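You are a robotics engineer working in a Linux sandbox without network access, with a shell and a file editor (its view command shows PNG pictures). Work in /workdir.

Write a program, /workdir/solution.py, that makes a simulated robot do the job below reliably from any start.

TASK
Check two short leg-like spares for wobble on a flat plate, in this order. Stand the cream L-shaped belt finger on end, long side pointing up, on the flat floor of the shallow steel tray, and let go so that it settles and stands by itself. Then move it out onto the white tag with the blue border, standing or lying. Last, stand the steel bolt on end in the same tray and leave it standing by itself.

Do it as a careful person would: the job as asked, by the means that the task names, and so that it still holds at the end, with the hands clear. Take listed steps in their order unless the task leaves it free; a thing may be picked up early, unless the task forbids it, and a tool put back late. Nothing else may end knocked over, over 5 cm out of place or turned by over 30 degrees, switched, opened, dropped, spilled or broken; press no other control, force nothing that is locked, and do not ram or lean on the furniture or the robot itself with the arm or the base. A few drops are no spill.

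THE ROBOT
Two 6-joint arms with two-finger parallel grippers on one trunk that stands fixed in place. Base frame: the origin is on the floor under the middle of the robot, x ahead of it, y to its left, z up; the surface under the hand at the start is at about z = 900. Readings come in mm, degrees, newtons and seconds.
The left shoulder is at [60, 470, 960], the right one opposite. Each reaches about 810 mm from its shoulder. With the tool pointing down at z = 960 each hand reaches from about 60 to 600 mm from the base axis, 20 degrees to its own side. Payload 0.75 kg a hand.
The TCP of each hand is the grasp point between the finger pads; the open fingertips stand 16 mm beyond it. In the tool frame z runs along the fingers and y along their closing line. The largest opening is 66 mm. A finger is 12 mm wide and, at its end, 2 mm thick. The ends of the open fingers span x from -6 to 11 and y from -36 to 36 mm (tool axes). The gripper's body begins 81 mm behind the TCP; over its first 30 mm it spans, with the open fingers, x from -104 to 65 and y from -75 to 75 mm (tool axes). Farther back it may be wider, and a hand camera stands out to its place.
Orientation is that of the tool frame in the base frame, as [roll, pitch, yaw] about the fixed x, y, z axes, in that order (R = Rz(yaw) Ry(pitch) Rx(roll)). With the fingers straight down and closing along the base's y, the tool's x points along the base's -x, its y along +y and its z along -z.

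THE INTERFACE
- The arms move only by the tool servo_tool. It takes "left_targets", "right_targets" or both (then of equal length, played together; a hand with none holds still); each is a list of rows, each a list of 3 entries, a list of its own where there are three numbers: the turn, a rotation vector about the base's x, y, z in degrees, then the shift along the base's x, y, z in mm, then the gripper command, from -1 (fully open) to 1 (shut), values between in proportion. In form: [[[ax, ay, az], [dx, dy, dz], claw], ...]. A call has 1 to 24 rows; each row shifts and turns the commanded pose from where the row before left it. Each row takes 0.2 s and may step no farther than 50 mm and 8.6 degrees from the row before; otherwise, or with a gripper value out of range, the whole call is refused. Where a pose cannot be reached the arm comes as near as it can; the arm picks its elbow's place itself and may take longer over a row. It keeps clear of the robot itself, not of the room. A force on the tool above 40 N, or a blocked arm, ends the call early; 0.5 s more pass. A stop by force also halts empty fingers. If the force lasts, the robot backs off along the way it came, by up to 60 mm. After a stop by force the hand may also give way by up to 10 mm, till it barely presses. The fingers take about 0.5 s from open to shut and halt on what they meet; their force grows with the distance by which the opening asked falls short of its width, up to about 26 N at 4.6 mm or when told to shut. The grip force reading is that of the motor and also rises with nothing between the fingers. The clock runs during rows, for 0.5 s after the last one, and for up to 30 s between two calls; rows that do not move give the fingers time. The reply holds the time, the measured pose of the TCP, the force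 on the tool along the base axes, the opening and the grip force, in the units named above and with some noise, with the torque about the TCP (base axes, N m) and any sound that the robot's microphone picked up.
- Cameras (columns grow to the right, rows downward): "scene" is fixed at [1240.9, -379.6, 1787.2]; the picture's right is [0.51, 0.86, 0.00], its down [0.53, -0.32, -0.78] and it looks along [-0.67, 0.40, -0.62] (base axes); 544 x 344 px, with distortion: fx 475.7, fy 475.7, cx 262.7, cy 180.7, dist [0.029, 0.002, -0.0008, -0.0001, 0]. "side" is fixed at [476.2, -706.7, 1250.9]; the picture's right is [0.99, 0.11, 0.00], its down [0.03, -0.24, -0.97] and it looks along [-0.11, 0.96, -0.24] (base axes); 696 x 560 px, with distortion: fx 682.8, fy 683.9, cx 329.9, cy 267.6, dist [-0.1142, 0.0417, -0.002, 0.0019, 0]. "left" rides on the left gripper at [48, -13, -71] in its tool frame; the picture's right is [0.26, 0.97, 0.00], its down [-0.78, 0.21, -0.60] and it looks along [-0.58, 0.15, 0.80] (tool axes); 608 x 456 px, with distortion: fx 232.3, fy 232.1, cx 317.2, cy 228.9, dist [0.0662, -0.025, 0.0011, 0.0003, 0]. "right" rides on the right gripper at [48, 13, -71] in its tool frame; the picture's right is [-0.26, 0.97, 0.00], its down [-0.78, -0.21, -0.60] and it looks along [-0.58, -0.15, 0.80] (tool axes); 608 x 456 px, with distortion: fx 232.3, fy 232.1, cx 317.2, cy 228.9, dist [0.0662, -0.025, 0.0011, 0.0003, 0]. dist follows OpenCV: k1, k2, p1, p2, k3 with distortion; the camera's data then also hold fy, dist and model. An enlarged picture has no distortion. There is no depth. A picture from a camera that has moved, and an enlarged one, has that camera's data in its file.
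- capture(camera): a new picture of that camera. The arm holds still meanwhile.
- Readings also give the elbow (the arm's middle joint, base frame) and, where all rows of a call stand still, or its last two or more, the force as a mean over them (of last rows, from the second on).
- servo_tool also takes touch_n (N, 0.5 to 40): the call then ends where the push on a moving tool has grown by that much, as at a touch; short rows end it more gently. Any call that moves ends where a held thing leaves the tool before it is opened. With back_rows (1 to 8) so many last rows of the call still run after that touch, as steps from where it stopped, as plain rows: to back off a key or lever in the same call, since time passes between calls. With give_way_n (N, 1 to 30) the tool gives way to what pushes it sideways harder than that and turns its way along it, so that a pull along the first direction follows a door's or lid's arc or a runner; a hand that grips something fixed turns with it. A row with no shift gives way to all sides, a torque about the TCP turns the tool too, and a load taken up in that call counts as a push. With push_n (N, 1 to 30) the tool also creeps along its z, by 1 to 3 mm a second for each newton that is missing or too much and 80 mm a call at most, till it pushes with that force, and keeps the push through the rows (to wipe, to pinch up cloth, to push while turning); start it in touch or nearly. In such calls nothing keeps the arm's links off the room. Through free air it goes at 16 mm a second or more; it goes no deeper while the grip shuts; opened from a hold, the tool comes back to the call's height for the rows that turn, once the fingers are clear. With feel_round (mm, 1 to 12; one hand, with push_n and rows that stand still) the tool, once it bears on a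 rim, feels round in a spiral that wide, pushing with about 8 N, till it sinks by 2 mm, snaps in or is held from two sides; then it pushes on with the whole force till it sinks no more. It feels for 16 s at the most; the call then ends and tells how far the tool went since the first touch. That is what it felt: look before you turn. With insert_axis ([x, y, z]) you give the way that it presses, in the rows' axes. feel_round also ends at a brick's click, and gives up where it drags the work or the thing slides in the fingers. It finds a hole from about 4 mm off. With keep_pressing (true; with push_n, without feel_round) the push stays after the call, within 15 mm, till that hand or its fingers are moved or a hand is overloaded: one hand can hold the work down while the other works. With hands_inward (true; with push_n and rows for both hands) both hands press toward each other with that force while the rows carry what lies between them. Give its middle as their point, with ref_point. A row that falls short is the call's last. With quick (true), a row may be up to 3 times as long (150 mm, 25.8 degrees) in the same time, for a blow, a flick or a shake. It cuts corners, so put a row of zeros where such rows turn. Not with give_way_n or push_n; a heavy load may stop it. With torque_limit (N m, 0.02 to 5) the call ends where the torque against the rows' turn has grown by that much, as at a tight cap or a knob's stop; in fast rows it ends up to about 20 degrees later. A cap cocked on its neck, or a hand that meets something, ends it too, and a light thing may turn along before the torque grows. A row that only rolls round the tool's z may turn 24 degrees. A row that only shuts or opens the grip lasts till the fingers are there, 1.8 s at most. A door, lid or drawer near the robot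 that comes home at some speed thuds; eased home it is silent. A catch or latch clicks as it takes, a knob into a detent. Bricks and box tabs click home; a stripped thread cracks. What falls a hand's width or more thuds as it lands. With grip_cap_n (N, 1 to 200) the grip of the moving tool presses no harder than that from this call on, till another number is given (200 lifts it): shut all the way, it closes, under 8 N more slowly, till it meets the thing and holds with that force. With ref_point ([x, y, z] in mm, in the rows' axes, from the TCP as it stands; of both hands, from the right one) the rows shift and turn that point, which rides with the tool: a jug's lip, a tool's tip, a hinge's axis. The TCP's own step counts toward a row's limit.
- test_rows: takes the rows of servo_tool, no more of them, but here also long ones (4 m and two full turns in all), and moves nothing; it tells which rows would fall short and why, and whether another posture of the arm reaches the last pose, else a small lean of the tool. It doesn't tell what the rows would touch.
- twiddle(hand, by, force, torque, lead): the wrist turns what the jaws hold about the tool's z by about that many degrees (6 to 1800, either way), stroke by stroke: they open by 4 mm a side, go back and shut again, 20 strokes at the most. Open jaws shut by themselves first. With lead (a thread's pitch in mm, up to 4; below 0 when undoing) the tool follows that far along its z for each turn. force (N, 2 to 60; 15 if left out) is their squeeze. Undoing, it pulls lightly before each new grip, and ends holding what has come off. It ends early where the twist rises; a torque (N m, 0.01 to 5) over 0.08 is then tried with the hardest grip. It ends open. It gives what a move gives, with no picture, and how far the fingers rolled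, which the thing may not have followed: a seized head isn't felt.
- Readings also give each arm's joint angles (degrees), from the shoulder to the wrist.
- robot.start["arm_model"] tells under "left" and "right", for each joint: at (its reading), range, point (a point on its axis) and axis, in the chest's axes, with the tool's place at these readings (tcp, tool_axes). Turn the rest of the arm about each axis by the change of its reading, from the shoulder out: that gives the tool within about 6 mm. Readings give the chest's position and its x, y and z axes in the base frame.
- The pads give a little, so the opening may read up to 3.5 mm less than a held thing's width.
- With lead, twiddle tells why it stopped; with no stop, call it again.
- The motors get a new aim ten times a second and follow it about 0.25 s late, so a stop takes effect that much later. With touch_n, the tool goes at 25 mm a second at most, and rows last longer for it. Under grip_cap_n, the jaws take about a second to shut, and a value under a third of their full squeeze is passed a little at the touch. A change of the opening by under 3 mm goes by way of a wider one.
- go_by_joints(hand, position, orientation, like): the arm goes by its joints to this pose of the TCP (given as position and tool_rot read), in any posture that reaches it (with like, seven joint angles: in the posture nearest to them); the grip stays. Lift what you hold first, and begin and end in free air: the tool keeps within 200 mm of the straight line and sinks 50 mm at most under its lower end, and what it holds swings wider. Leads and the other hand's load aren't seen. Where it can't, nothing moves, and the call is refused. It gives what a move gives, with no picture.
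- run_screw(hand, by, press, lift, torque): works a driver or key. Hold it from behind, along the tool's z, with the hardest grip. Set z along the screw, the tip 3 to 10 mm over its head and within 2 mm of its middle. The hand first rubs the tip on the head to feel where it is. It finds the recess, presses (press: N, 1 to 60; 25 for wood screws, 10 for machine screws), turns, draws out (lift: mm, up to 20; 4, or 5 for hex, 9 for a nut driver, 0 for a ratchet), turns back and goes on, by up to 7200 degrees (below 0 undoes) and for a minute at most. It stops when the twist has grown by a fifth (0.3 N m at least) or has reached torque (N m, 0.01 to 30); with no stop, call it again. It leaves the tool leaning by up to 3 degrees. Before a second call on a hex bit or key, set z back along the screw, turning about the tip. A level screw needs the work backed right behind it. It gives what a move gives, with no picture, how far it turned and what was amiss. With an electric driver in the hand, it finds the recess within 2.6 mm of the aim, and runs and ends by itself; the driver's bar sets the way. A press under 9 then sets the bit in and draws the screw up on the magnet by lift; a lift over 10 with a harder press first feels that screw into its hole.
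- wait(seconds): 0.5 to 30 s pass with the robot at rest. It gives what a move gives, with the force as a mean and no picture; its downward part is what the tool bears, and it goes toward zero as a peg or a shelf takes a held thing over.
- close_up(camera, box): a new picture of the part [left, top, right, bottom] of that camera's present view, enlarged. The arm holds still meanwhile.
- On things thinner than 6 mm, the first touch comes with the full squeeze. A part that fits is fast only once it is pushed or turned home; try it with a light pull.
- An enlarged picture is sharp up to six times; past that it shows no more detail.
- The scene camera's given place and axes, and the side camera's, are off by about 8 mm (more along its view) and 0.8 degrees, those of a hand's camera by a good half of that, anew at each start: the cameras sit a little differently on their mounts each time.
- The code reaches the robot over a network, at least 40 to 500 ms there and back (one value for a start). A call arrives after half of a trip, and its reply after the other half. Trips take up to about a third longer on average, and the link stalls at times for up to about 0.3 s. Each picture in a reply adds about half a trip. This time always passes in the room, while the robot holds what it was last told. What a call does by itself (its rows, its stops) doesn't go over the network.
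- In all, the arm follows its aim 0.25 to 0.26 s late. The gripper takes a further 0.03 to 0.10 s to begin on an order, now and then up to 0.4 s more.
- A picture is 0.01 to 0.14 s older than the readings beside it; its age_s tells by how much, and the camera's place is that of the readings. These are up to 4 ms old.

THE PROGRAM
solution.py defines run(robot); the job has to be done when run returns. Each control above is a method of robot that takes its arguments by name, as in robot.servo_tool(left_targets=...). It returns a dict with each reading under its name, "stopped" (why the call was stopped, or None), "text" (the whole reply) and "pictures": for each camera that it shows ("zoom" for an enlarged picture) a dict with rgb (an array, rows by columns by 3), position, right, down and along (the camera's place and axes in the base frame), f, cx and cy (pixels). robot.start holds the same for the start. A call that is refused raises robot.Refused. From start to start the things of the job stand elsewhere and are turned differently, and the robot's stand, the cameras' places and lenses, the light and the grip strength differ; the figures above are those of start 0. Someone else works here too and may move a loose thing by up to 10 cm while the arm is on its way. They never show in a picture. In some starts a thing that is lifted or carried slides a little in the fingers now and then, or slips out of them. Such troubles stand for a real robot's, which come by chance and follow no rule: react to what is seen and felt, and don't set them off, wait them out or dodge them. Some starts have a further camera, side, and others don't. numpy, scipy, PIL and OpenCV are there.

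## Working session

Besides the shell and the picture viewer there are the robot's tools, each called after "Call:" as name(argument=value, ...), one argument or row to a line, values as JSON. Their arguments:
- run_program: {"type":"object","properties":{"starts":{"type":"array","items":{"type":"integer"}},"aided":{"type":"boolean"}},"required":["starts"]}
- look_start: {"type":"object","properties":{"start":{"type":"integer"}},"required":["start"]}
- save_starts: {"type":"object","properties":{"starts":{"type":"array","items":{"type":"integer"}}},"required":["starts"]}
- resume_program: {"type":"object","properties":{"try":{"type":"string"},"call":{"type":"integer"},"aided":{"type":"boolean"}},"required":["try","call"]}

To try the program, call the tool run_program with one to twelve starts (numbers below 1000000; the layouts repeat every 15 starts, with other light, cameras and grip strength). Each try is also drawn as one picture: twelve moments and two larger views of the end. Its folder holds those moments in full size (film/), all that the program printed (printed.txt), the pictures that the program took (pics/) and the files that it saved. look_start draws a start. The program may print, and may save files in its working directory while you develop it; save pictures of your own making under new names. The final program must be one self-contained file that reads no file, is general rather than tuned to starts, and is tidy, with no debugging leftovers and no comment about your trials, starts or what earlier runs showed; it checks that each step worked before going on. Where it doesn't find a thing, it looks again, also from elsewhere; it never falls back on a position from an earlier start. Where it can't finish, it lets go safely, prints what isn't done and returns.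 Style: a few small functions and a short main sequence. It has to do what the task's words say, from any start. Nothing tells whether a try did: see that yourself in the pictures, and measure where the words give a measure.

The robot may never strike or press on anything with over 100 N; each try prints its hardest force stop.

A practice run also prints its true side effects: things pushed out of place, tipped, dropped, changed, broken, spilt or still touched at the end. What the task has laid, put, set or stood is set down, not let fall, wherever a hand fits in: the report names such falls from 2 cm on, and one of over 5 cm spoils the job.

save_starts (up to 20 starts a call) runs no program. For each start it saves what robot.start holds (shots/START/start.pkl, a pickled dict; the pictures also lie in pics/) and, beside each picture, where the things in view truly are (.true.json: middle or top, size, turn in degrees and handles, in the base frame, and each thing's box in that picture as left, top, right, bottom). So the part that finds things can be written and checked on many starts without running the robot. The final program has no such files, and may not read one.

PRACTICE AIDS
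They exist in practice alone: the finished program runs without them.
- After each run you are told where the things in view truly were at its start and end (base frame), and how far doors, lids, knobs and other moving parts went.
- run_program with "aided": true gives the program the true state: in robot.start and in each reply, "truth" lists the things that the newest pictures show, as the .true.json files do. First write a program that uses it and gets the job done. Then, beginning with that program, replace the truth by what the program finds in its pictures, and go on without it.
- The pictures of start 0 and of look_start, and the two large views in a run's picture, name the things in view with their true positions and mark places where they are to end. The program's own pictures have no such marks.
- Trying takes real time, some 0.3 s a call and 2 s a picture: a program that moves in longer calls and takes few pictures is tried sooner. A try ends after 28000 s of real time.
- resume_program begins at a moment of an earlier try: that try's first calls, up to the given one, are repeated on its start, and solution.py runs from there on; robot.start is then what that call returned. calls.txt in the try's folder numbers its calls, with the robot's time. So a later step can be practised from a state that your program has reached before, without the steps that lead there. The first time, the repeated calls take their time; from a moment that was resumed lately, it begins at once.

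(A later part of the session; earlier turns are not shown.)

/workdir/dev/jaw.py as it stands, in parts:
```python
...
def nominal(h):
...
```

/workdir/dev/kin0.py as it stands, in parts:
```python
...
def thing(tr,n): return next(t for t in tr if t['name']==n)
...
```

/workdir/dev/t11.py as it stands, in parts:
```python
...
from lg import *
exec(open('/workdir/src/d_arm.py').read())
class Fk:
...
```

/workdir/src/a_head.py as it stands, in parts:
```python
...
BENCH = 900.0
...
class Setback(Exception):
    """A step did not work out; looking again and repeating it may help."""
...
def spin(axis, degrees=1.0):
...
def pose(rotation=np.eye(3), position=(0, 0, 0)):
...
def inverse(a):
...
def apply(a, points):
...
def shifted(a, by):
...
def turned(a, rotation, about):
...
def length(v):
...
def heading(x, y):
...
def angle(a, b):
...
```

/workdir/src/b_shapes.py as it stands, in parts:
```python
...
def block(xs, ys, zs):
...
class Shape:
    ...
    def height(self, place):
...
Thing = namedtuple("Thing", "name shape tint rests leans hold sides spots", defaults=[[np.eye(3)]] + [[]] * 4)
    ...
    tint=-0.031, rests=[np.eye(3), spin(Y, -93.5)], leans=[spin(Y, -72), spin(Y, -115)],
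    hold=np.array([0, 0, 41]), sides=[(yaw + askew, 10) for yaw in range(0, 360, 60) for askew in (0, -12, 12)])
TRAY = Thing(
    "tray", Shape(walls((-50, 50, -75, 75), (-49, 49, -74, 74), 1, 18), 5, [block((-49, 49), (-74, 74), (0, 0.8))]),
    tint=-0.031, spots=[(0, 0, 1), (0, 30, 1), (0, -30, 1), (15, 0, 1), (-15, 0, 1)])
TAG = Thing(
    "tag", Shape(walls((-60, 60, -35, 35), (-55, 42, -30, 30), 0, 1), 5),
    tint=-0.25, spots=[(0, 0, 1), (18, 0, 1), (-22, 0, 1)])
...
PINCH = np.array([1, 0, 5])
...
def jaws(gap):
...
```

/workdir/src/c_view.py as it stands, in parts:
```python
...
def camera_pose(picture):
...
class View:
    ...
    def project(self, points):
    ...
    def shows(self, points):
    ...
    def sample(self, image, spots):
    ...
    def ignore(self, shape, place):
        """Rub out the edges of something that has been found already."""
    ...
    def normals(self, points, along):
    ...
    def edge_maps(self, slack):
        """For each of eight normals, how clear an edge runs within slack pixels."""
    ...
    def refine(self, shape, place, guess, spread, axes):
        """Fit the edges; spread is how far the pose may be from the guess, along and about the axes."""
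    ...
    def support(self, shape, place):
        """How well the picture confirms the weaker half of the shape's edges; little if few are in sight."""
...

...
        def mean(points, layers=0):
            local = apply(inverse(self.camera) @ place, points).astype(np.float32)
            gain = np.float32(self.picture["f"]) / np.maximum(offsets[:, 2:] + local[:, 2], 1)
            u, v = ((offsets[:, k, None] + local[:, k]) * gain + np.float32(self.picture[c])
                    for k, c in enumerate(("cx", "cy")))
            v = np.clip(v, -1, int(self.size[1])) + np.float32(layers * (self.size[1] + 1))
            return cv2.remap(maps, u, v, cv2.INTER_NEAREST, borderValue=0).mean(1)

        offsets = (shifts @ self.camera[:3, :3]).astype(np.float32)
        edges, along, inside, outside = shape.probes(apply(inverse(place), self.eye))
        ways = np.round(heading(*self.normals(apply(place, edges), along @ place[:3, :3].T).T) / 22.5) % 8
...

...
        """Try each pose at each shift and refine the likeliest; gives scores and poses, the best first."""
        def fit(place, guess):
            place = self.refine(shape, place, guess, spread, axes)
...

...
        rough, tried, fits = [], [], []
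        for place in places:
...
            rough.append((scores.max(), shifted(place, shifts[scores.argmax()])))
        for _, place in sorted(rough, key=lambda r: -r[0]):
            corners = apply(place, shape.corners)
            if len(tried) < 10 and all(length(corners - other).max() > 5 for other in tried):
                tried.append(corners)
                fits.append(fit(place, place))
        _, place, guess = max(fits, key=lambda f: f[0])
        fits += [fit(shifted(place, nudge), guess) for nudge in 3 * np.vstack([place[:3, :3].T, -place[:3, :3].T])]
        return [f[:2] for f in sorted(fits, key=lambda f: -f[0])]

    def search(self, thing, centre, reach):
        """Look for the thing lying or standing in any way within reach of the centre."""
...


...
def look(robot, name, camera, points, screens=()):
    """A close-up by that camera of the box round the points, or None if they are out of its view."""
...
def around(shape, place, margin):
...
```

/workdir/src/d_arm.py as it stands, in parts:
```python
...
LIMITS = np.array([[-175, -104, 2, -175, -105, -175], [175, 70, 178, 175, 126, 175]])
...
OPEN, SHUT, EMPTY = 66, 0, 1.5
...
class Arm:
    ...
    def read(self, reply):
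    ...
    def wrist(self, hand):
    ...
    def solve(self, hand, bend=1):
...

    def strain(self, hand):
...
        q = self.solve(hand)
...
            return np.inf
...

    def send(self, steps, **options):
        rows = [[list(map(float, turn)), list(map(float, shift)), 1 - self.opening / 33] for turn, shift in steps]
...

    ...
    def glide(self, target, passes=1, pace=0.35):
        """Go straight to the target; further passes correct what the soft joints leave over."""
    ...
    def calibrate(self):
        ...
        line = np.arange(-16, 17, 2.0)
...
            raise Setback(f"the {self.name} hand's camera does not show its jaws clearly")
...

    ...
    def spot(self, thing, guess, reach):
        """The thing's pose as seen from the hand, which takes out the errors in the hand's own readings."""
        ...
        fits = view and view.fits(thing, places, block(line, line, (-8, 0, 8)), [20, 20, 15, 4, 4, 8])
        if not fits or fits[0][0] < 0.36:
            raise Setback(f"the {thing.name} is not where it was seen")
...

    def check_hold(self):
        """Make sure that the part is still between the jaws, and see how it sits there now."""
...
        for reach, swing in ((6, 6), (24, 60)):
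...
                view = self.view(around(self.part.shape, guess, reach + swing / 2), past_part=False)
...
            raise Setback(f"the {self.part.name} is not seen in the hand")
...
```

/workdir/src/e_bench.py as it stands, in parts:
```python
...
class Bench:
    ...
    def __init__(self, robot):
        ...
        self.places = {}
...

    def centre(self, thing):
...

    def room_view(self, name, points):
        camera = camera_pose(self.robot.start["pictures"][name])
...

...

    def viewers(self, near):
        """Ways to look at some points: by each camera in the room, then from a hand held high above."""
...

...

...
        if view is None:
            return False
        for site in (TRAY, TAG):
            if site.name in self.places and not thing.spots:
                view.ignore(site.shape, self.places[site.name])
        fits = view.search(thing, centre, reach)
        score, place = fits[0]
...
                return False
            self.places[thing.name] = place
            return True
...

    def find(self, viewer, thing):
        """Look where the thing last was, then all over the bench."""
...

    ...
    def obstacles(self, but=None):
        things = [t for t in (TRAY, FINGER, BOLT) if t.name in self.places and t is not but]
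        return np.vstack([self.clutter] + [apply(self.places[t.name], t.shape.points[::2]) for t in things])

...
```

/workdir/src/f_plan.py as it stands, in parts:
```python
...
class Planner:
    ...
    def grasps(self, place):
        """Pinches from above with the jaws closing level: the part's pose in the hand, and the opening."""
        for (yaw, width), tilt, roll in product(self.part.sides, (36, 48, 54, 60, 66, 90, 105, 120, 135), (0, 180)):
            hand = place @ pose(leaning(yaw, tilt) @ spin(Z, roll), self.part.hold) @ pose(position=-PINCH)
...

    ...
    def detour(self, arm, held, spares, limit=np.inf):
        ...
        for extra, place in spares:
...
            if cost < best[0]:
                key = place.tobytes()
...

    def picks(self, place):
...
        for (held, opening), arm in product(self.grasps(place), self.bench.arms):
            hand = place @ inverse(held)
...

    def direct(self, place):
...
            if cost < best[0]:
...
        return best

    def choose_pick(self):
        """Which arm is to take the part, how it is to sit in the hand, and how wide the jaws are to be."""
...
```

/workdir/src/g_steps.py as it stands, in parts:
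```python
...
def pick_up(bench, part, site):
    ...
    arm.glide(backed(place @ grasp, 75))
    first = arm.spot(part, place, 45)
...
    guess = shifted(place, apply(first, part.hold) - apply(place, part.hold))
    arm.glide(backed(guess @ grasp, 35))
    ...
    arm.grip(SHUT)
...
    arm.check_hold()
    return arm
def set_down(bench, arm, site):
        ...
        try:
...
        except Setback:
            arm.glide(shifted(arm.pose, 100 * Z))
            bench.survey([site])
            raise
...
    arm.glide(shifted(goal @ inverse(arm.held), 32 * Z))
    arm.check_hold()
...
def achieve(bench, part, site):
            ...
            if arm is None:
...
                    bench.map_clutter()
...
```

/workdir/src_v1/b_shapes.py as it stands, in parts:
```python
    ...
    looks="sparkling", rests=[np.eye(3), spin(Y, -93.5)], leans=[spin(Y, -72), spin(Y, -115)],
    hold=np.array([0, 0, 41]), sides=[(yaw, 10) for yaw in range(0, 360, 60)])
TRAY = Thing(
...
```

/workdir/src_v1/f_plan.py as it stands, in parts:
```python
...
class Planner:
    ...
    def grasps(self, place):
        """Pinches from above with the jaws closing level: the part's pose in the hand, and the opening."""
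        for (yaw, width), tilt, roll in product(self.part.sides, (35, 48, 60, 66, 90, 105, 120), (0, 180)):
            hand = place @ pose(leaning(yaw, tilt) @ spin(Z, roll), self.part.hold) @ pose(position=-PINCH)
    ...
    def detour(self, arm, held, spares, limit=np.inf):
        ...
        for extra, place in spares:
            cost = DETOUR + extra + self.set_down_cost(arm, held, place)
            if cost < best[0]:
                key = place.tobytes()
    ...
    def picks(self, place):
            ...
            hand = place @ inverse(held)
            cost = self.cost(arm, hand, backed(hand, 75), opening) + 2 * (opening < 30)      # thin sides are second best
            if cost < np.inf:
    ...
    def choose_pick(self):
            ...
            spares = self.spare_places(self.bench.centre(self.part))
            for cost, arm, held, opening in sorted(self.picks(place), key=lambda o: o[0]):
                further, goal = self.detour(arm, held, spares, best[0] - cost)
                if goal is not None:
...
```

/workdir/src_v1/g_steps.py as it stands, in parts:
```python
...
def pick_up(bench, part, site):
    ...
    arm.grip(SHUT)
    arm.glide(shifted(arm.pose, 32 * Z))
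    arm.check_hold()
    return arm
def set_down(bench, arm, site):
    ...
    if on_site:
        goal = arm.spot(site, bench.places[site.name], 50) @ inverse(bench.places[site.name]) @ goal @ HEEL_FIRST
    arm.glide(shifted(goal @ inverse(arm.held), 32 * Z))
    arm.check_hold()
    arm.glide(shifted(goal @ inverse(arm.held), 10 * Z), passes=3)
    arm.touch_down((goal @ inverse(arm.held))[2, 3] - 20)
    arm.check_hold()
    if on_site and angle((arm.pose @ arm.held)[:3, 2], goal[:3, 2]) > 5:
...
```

View /workdir/m.png

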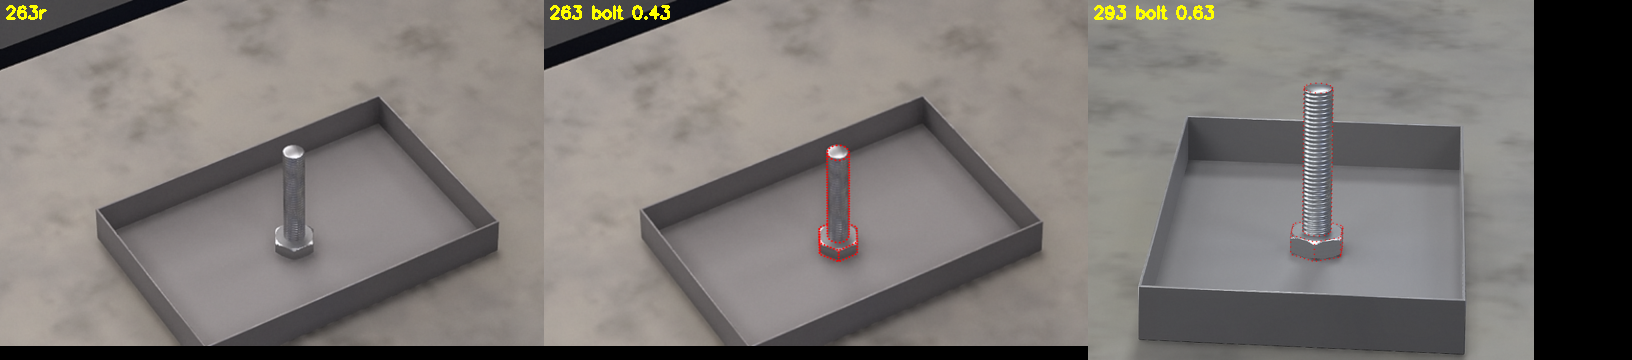

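```bash
cd /workdir && python3 - <<'EOF'
def sub(path,old,new):
    s=open(path).read(); assert old in s,(path,old[:60]); open(path,'w').write(s.replace(old,new))
def between(path,a,b,new):
    s=open(path).read(); i=s.index(a); j=s.index(b,i) if b else len(s); open(path,'w').write(s[:i]+new+s[j:])
c='src/c_view.py'
between(c,'    def cues(','    def search(','''    def sweep(self, maps, shape, place, shifts):
        """A quick score for each shift of the pose, from maps of likeness and of edges stacked in one image."""
        def mean(points, layers=0):
            local = apply(inverse(self.camera) @ place, points).astype(np.float32)
            gain = np.float32(self.picture["f"]) / np.maximum(offsets[:, 2:] + local[:, 2], 1)
            u, v = ((offsets[:, k, None] + local[:, k]) * gain + np.float32(self.picture[c])
                    for k, c in enumerate(("cx", "cy")))
            v = np.clip(v, -1, int(self.size[1])) + np.float32(layers * (self.size[1] + 1))
            return cv2.remap(maps, u, v, cv2.INTER_NEAREST, borderValue=0).mean(1)

        offsets = (shifts @ self.camera[:3, :3]).astype(np.float32)
        edges, along, inside, outside = shape.probes(apply(inverse(place), self.eye))
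        ways = np.round(heading(*self.normals(apply(place, edges), along @ place[:3, :3].T).T) / 22.5) % 8
        return mean(edges, 1 + ways) * np.clip(0.4 + mean(inside) - mean(outside), 0, 1)

    def fits(self, thing, places, shifts, spread, axes=np.eye(3)):
        """Try each pose at each shift and refine the likeliest; gives scores and poses, the best first."""
        def fit(place, guess):
            place = self.refine(shape, place, guess, spread, axes)
            probes = [apply(place, points) for points in shape.probes(apply(inverse(place), self.eye))[2:]]
            alike = [self.sample(likeness, self.project(points[self.shows(points)])) for points in probes]
            inside, outside = (values.sum() / max(len(values), 1) for values in alike)
            return self.support(shape, place) * np.clip(0.4 + inside - outside, 0, 1), place, guess

        shape, scale = thing.shape, self.scale(apply(places[0], thing.shape.middle))
        likeness = self.likeness(thing, scale)
        maps = np.vstack([np.pad(layer, ((0, 1), (0, 0))) for layer in (likeness, *self.edge_maps(scale))])
        rough, tried, fits = [], [], []
        for place in places:
            scores = self.sweep(maps, shape, place, shifts)
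            rough.append((scores.max(), shifted(place, shifts[scores.argmax()])))
        for _, place in sorted(rough, key=lambda r: -r[0]):
            corners = apply(place, shape.corners)
            if len(tried) < 10 and all(length(corners - other).max() > 5 for other in tried):
                tried.append(corners)
                fits.append(fit(place, place))
        _, place, guess = max(fits, key=lambda f: f[0])
        fits += [fit(shifted(place, nudge), guess) for nudge in 3 * np.vstack([place[:3, :3].T, -place[:3, :3].T])]
        return [f[:2] for f in sorted(fits, key=lambda f: -f[0])]

''')
d='src/d_arm.py'
between(d,'    def strain(','    def send(','''    def strain(self, hand):
        """How awkward the pose is. With the elbow near straight, its friction reads as a force and stops the arm."""
        q = self.solve(hand)
        if q[2] < 36 or hand[2, 2] > -0.25 or np.any(q < LIMITS[0] + 12) or np.any(q > LIMITS[1] - 12):
            return np.inf
        return (max(72 - q[2], 0) / 7) ** 2 + (max(30 - q[4], 0) / 8) ** 2 + (q[3] ** 2 + q[5] ** 2) / 200 ** 2

''')
sub(d,'''        score, place = view.fits(Thing("jaws", jaws(round(self.gap)), None), [np.eye(4)], block(line, line, line),
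                                 [6, 6, 6, 0.2, 0.2, 0.2])[0]
        if score < SEEN:''','''        places = [pose(position=depth * nominal[:3, 2]) for depth in range(-24, 25, 3)]
        score, place = view.fits(Thing("jaws", jaws(round(self.gap)), None), places,
                                 block(line, line, [0]) @ nominal[:3, :3].T, [6, 6, 6, 0.2, 0.2, 0.2])[0]
        if score < 0.5:''')
between(d,'    def check_hold(',None,'''    def check_hold(self):
        """Make sure that the part is still between the jaws, and see how it sits there now."""
        guess, axes, best = self.pose @ self.held, self.pose[:3, :3], (0, None)
        for reach, swing in ((6, 6), (24, 60)):
            if self.gap > EMPTY and best[0] < 0.5:
                view = self.view(around(self.part.shape, guess, reach + swing / 2), past_part=False)
                line, pivot = np.arange(-reach, reach + 1, 2.0), apply(self.pose, PINCH)
                places = [turned(guess, spin(axes[:, 1], a), pivot) for a in range(-swing, swing + 1, 6)]
                fits = view.fits(self.part, places, block(line, [0], line) @ axes.T, [8, 1.5, 8, 2, 8, 2], axes)
                best = max(best, fits[0], key=lambda f: f[0])
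        if best[0] < 0.28:
            raise Setback(f"the {self.part.name} is not seen in the hand")
        self.held = inverse(self.pose) @ best[1]


''')
sub(d,'fits[0][0] < SEEN','fits[0][0] < 0.36')
sub(d,"\nSEEN = 0.38                                                 # the least score of a fit near a good guess","")
e='src/e_bench.py'
between(e,'    def room_view(','    def viewers(','''    def room_view(self, name, points):
        camera = camera_pose(self.robot.start["pictures"][name])
        return look(self.robot, name, shifted(camera, self.offset * (name == "scene")), points)

    def align(self, thing, seen):
        """The scene camera sits a little off: move all that it showed by what the hands mostly find."""
        self.errors.append(self.offset + (apply(seen, thing.shape.middle) - self.centre(thing)) * [1, 1, 0])
        change = np.median(self.errors, axis=0) - self.offset
        self.offset, self.clutter, self.front = self.offset + change, self.clutter + change, self.front + change[0]
        self.places = {name: shifted(place, change) for name, place in self.places.items()}

''')
sub(e,"        self.clutter = self.front = None","        self.clutter, self.front = np.empty((0, 3)), None\n        self.offset, self.errors = np.zeros(3), [np.zeros(3)]")
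sub(e,"np.vstack([np.empty((0, 3)) if self.clutter is None else self.clutter]\n                         + [","np.vstack([self.clutter] + [")
between(e,'    def search(','    def find(','''    def search(self, viewer, thing, centre, reach, looks=4):
        """Note the thing's pose if it is within reach of the centre; only a close look centred on it counts."""
        shape, side = thing.shape, reach + thing.shape.radius
        view = viewer(centre * [1, 1, 0] + block((-side, side), (-side, side), (BENCH, BENCH + shape.corners.max())))
        if view is None:
            return False
        for site in (TRAY, TAG):
            if site.name in self.places and not thing.spots:
                view.ignore(site.shape, self.places[site.name])
        fits = view.search(thing, centre, reach)
        score, place = fits[0]
        ray = apply(place, shape.middle) - view.eye
        place = shifted(place, -ray * shape.height(place) / ray[2])
        middle = apply(place, shape.middle)
        if reach == NEAR and length((middle - centre)[:2]) < 20:
            expected = thing.name in self.places and length(middle - self.centre(thing)) < 20 \\
                and angle(place[:3, 2], self.places[thing.name][:3, 2]) < 15
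            if score < (0.36 if expected else 0.46):
                return False
            self.places[thing.name] = place
            return True
        others = [apply(p, shape.middle) for s, p in fits if s > 0.25 and reach == WIDE]
        hints = [middle] + [other for other in others if length(other - middle) > NEAR][:1]
        return score > 0.25 and looks > 1 and any(self.search(viewer, thing, h, NEAR, looks - 1) for h in hints)

''')
sub(e,"\nFOUND = 0.45                # the least score of a find","")
f='src/f_plan.py'
sub(f,"(35, 48, 60, 66, 90, 105, 120)","(36, 48, 54, 60, 66, 90, 105, 120, 135)")
sub(f,"+ 2 * (opening < 30)      # thin sides are second best","+ 2 * (opening < 30) + 25 * abs(hand[2, 1])")
between(f,'    def picks(','    def choose_pick(','''    def picks(self, place):
        """The ways to take the part, cheapest first; a thin side or jaws closing askew are second best."""
        options = []
        for (held, opening), arm in product(self.grasps(place), self.bench.arms):
            hand = place @ inverse(held)
            cost = self.cost(arm, hand, backed(hand, 75), opening) + 2 * (opening < 30) + 20 * abs(hand[2, 1])
            options.append((cost, arm, held, opening))
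        return sorted(options, key=lambda o: o[0])

    def direct(self, place):
        best = np.inf, None, None, None
        for cost, arm, held, opening in self.picks(place):
            if cost < best[0]:
                best = min(best, (cost + self.finish(arm, held)[0], arm, held, opening), key=lambda o: o[0])
        return best

''')
sub(f,"""            for cost, arm, held, opening in sorted(self.picks(place), key=lambda o: o[0]):
""","""            for cost, arm, held, opening in self.picks(place):
""")
sub(f,"""            cost = DETOUR + extra + self.set_down_cost(arm, held, place)
""","""            cost = DETOUR + extra + (self.set_down_cost(arm, held, place) if DETOUR + extra < best[0] else 0)
""")
sub('src/b_shapes.py',"sides=[(yaw, 10) for yaw in range(0, 360, 60)]","sides=[(yaw + askew, 10) for yaw in range(0, 360, 60) for askew in (0, -12, 12)]")
g='src/g_steps.py'
sub(g,"    first = arm.spot(part, place, 45)\n","    first = arm.spot(part, place, 45)\n    bench.align(part, first)\n")
sub(g,"    arm.glide(shifted(arm.pose, 32 * Z))\n","    arm.glide(shifted(arm.pose, 32 * Z), passes=2)\n")
sub(g,"""            goal = arm.spot(site, bench.places[site.name], 50) @ inverse(bench.places[site.name]) @ goal @ HEEL_FIRST
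        except Setback:
            arm.glide(shifted(arm.pose, 100 * Z))
            bench.survey([site])
            raise
""","""            seen = arm.spot(site, bench.places[site.name], 50)
        except Setback:
            arm.glide(shifted(arm.pose, 100 * Z))
            bench.survey([site])
            raise
        goal = seen @ inverse(bench.places[site.name]) @ goal @ HEEL_FIRST
        bench.align(site, seen)
""")
sub(g,"if bench.clutter is None:","if bench.front is None:")
EOF
./build.sh; cat dev/t5.py; cat dev/t3.py | head -30
```

```text
978 solution.py
# planner on the true layouts
import sys,time,pickle,json,glob
exec(''.join(open(f).read() for f in sorted(glob.glob('/workdir/src/[a-g]_*.py'))))
np.set_printoptions(precision=1,suppress=True,linewidth=200)
def truth0(s):
    d={}
    for f in glob.glob(f'/workdir/shots/{s}/pics/*.true.json'):
        for t in json.load(open(f))['things']: d[t['name']]=t
    return d
class Fake:
    def __init__(s,st): s.start=st
    def close_up(s,camera,box):
        p=s.start['pictures'][camera]; K=np.array([[p['f'],0,p['cx']],[0,p['fy'],p['cy']],[0,0,1]])
        p=dict(p,rgb=cv2.undistort(p['rgb'],K,np.array(p['dist']))); l,t,r,b=box; k=min(p['rgb'].shape[1]/(r-l),p['rgb'].shape[0]/(b-t))
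        p['rgb']=cv2.resize(p['rgb'][t:b,l:r],None,fx=k,fy=k,interpolation=cv2.INTER_CUBIC); p['f']*=k; p['cx']=(p['cx']-l+.5)*k-.5; p['cy']=(p['cy']-t+.5)*k-.5
        return {'pictures':{'zoom':p}}
def mkbench(s):
    b=Bench(Fake(pickle.load(open(f'/workdir/shots/{s}/start.pkl','rb')))); tr=truth0(s); c=np.array(tr['weighing tray']['centre'])
    b.places={'tray':TRAY.shape.resting(np.eye(3),c),'tag':TAG.shape.resting(spin(Z,tr['batch tag']['yaw']),np.array(tr['batch tag']['centre'])),
      'belt finger':FINGER.shape.resting(spin(Z,-90)@FINGER.rests[1],c+[-28,-131,0]),'bolt':BOLT.shape.resting(spin(Z,180)@BOLT.rests[1],c+[-20,150,0])}
    b.map_clutter(); return b
def desc(a,h): return '%s yaw %4.0f tilt %3.0f q %s span %.0f'%(h[:3,3],heading(h[1,1],-h[0,1]),heading(-h[2,2],-h[2,0]),a.solve(h).round(),length(a.wrist(h)))
def sim(b,part,site):
    for k in range(3):
        t=time.time(); p=Planner(b,part,site); a,held,op=p.choose_pick(); h=b.places[part.name]@inverse(held); a.held=held; a.part=part
        g,fin=Planner(b,part,site).choose_goal(a); a.part=None
        print('  ',part.name,site.name,a.name,'%.1fs'%(time.time()-t),'pick',desc(a,h),'c %.1f'%p.cost(a,h,backed(h,75),op),'\n        ->',fin,desc(a,g@inverse(held)),'c %.1f'%p.set_down_cost(a,held,g)); b.places[part.name]=g
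        if fin: break
if __name__=='__main__':
  for s in map(int,sys.argv[1:]):
    b=mkbench(s); print(s,b.centre(TRAY),b.centre(TAG),len(b.clutter),b.front)
    for part,site in ((FINGER,TRAY),(FINGER,TAG),(BOLT,TRAY)): sim(b,part,site)
from vis import *
ims=[]
for s in range(15):
    st=pickle.load(open(f'/workdir/shots/{s}/start.pkl','rb')); v=mkview(st['pictures']['scene']); tr=truth0(f'start{s}')
    known=[(TRAY.shape,pose(np.eye(3),np.array(tr['weighing tray']['centre'])-[0,0,9])),(TAG.shape,pose(spin(Z,tr['batch tag']['yaw']),tr['batch tag']['centre']))]
    print(s,tr['weighing tray']['centre'],tr['batch tag']['centre'],tr['batch tag']['yaw'],tr['batch tag']['size'],v.eye)
    known=[(th.shape,v.search(th,k[1][:3,3],40,[k[1][:3,:3]])[1]) for th,k in zip((TRAY,TAG),known)]
    c=known[0][1][:3,3]
    xs,ys=np.arange(250,800,10),np.arange(-540,541,10); floor=block(xs,ys,[BENCH])
    near=floor[length(floor-c)<200]; level=np.percentile(v.sample(v.light,v.project(near)),70)
    bare=((v.light>level-0.4)&(np.abs(v.tint-v.bench_tint(c,200))<0.035)).astype(np.uint8)
    for sh,T in known: 
        hull=cv2.convexHull(v.project(apply(T,sh.corners)).round().astype(np.int32)); cv2.fillConvexPoly(bare,hull,1); cv2.polylines(bare,[hull],True,1,5)
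    bare=cv2.morphologyEx(cv2.medianBlur(bare,5),cv2.MORPH_OPEN,np.ones((9,9),np.uint8))
    cov=np.ones(len(floor),bool); H=np.zeros(len(floor))
    for z in range(0,180,15):
        cov&=v.sample(bare.astype(np.float32),v.project(floor+z*Z))<.5; H[cov]=z+15
    im=cv2.applyColorMap((H.reshape(len(xs),-1)*1.4).astype(np.uint8),cv2.COLORMAP_JET); im=cv2.resize(im,None,fx=4,fy=4,interpolation=cv2.INTER_NEAREST)
    for n,t in [(n,t) for n,t in tr.items() if 'centre' in t and 'size' in t]:
        b=apply(pose(spin(Z,t.get('yaw',0)),t['centre']),np.array([[1,1,0],[1,-1,0],[-1,-1,0],[-1,1,0]])*t['size']/2)
        cv2.polylines(im,[((b[:,1::-1]-[-545,245])*.4).astype(np.int32)],True,(255,255,255),1)
    a=v.picture['rgb'][:,:,::-1].copy(); a[bare>0]=a[bare>0]//2+np.uint8([0,100,0]); ims+=[a,im]
mont(ims,'/workdir/m.png',cols=6,w=330,h=200)
```

```bash
cd /workdir/dev && python3 - <<'EOF'
s=open('t5.py').read()
s=s.replace("    b.map_clutter(); return b","    b.survey=lambda t:None; b.map_clutter(); return b")
s=s.replace("""def desc(a,h): return '%s yaw %4.0f tilt %3.0f q %s span %.0f'%(h[:3,3],heading(h[1,1],-h[0,1]),heading(-h[2,2],-h[2,0]),a.solve(h).round(),length(a.wrist(h)))""",
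"""def desc(a,h): q=a.solve(h); return 't%3.0f e%3.0f w%3.0f%s'%(heading(-h[2,2],-h[2,0]),q[2],q[4],'*' if abs(h[2,1])>.1 else '')""")
s=s.replace("""        print('  ',part.name,site.name,a.name,'%.1fs'%(time.time()-t),'pick',desc(a,h),'c %.1f'%p.cost(a,h,backed(h,75),op),'\\n        ->',fin,desc(a,g@inverse(held)),'c %.1f'%p.set_down_cost(a,held,g)); b.places[part.name]=g""",
"""        print(' |',part.name[-6:-3]+a.name[0].upper(),desc(a,h),'c%.0f'%p.cost(a,h,backed(h,75),op),'>' if fin else '~',desc(a,g@inverse(held)),'c%.0f'%p.set_down_cost(a,held,g),'%.0fs'%(time.time()-t),end=''); b.places[part.name]=g""")
s=s.replace("print(s,b.centre(TRAY),b.centre(TAG),len(b.clutter),b.front)","print('\\n%2d'%s,b.front,end='')")
open('t5.py','w').write(s)
EOF
(python3 t5.py 0 1 2 3 4 5 6 7 > /tmp/a.txt 2>&1 & python3 t5.py 8 9 10 11 12 13 14 > /tmp/b.txt 2>&1; wait); cat /tmp/a.txt /tmp/b.txt
```

```text
 0 284 | finL t 36 e 71 w 50 c7 > t-54 e 81 w 72 c0 0s | finL t 54 e 81 w 70 c2 > t 54 e 67 w 26 c1 0s | bL t 12 e102 w 56 c0 ~ t 12 e 90 w 78 c0 6s | bL t-33 e117 w 47 c0 > t 60 e101 w 52 c0 1s
 1 270 | finL t 36 e 71 w 50 c7 > t-54 e 81 w 72 c0 1s | finL t 48 e 79 w 69 c1 > t 48 e 78 w 30 c0 0s | bL t 12 e102 w 56 c0 ~ t 12 e 90 w 78 c0 8s | bL t-33 e117 w 47 c0 > t 60 e101 w 52 c0 1s
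 2 228 | finR t-24 e 80 w 89 c0 > t 66 e102 w 54 c1 0s | finR t 54 e 96 w 49 c0 > t 54 e 67 w 23 c2 0s | bL t 27 e 72 w 62 c0 ~ t 27 e 73 w 73 c0 13s | bR t-33 e 94 w 34 c1 > t 60 e 93 w 63 c0 1s
 3 284 | finR t-24 e 66 w 93 c6 > t 66 e 95 w 50 c0 1s | finR t 54 e 88 w 47 c0 > t 54 e 67 w 45 c1 1s | bL t 42 e 74 w 53 c17 ~ t 42 e 91 w 54 c1 8s | bR t-33 e 81 w 38 c1 > t 60 e 86 w 59 c0 1s
 4 256 | finL t 36 e 71 w 50 c7 > t-54 e 81 w 72 c0 0s | finL t 48 e 79 w 69 c1 > t 48 e 64 w 33 c2 0s | bL t-12 e102 w 56 c1 ~ t-12 e 88 w 81 c0 7s | bL t-33 e127 w 26 c1 > t 60 e101 w 52 c0 1s
 5 242 | finR t-24 e 90 w 84 c1 > t 66 e113 w 51 c1 1s | finR t 36 e 96 w 49 c0 > t 36 e 72 w 41 c0 0s | bL t 42 e 68 w 60 c1 ~ t 42 e 70 w 78 c2 14s | bR t-33 e 92 w 34 c1 > t 60 e105 w 58 c0 1s
 6 284 | finR t-24 e 90 w 84 c0 > t 66 e113 w 51 c1 1s | finR t 48 e103 w 44 c0 > t 48 e 71 w 33 c0 0s | bL t 42 e 68 w 60 c1 ~ t 42 e 94 w 27 c2 13s | bR t-27 e 75 w 60 c3 > t 66 e107 w 62 c1 1s
 7 256 | finL t 36 e 71 w 50 c7 > t-54 e 81 w 72 c0 1s | finL t 48 e 79 w 69 c1 > t 48 e 69 w 27 c0 1s | bL t 12 e102 w 56 c0 ~ t 12 e 91 w 76 c0 8s | bL t-33 e111 w 56 c0 > t 60 e101 w 52 c0 1s
 8 326 | finR t-24 e 77 w 87 c1 > t 66 e106 w 46 c1 1s | finR t 54 e 99 w 41 c0 > t 54 e 64 w 28 c1 0s | bL t 42 e 57 w 61 c5 ~ t 42 e 68 w 60 c1 9s | bR t-27 e 77 w 48 c3 > t 66 e100 w 57 c1 0s
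 9 354 | finL t 36 e 71 w 50 c7 > t-54 e 81 w 72 c0 1s | finL t 48 e 79 w 69 c1 > t 48 e 78 w 30 c0 0s | bL t 12 e102 w 56 c0 ~ t 12 e 90 w 78 c0 8s | bL t-33 e117 w 47 c0 > t 60 e101 w 52 c0 1s
10 256 | finR t-24 e 80 w 89 c0 > t 66 e102 w 54 c1 0s | finR t 60 e 99 w 51 c1 > t 60 e 67 w 22 c2 1s | bL t 27 e 72 w 62 c0 ~ t 27 e 73 w 73 c0 15s | bR t-33 e 94 w 34 c1 > t 60 e 93 w 63 c0 1s
11 242 | finL t 36 e 71 w 50 c7 > t-54 e 81 w 72 c0 1s | finL t 48 e 79 w 69 c1 > t 48 e 69 w 28 c0 0s | bL t  3 e 90 w 73 c1 ~ t  3 e100 w 64 c0 8s | bL t-33 e117 w 47 c0 > t 60 e101 w 52 c0 1s
12 256 | finR t-24 e 80 w 89 c0 > t 66 e102 w 54 c1 1s | finR t 54 e 96 w 49 c0 > t 54 e 68 w 29 c1 0s | bL t 27 e 72 w 62 c0 ~ t 27 e 85 w 71 c0 11s | bR t-33 e 81 w 40 c1 > t 60 e 93 w 63 c0 1s
13 242 | finL t 36 e 71 w 50 c7 > t-54 e 81 w 72 c0 1s | finL t 54 e 81 w 70 c2 > t 54 e 68 w 25 c1 1s | bL t-12 e102 w 56 c1 ~ t-12 e 88 w 80 c0 8s | bL t-33 e124 w 34 c0 > t 60 e101 w 52 c0 1s
14 242 | finR t-24 e 80 w 89 c0 > t 66 e102 w 54 c1 1s | finR t 54 e 96 w 49 c0 > t 54 e 68 w 27 c1 1s | bL t 27 e 72 w 62 c0 ~ t 27 e 73 w 73 c0 19s | bR t-33 e 94 w 34 c1 > t 60 e 93 w 63 c0 1s
```

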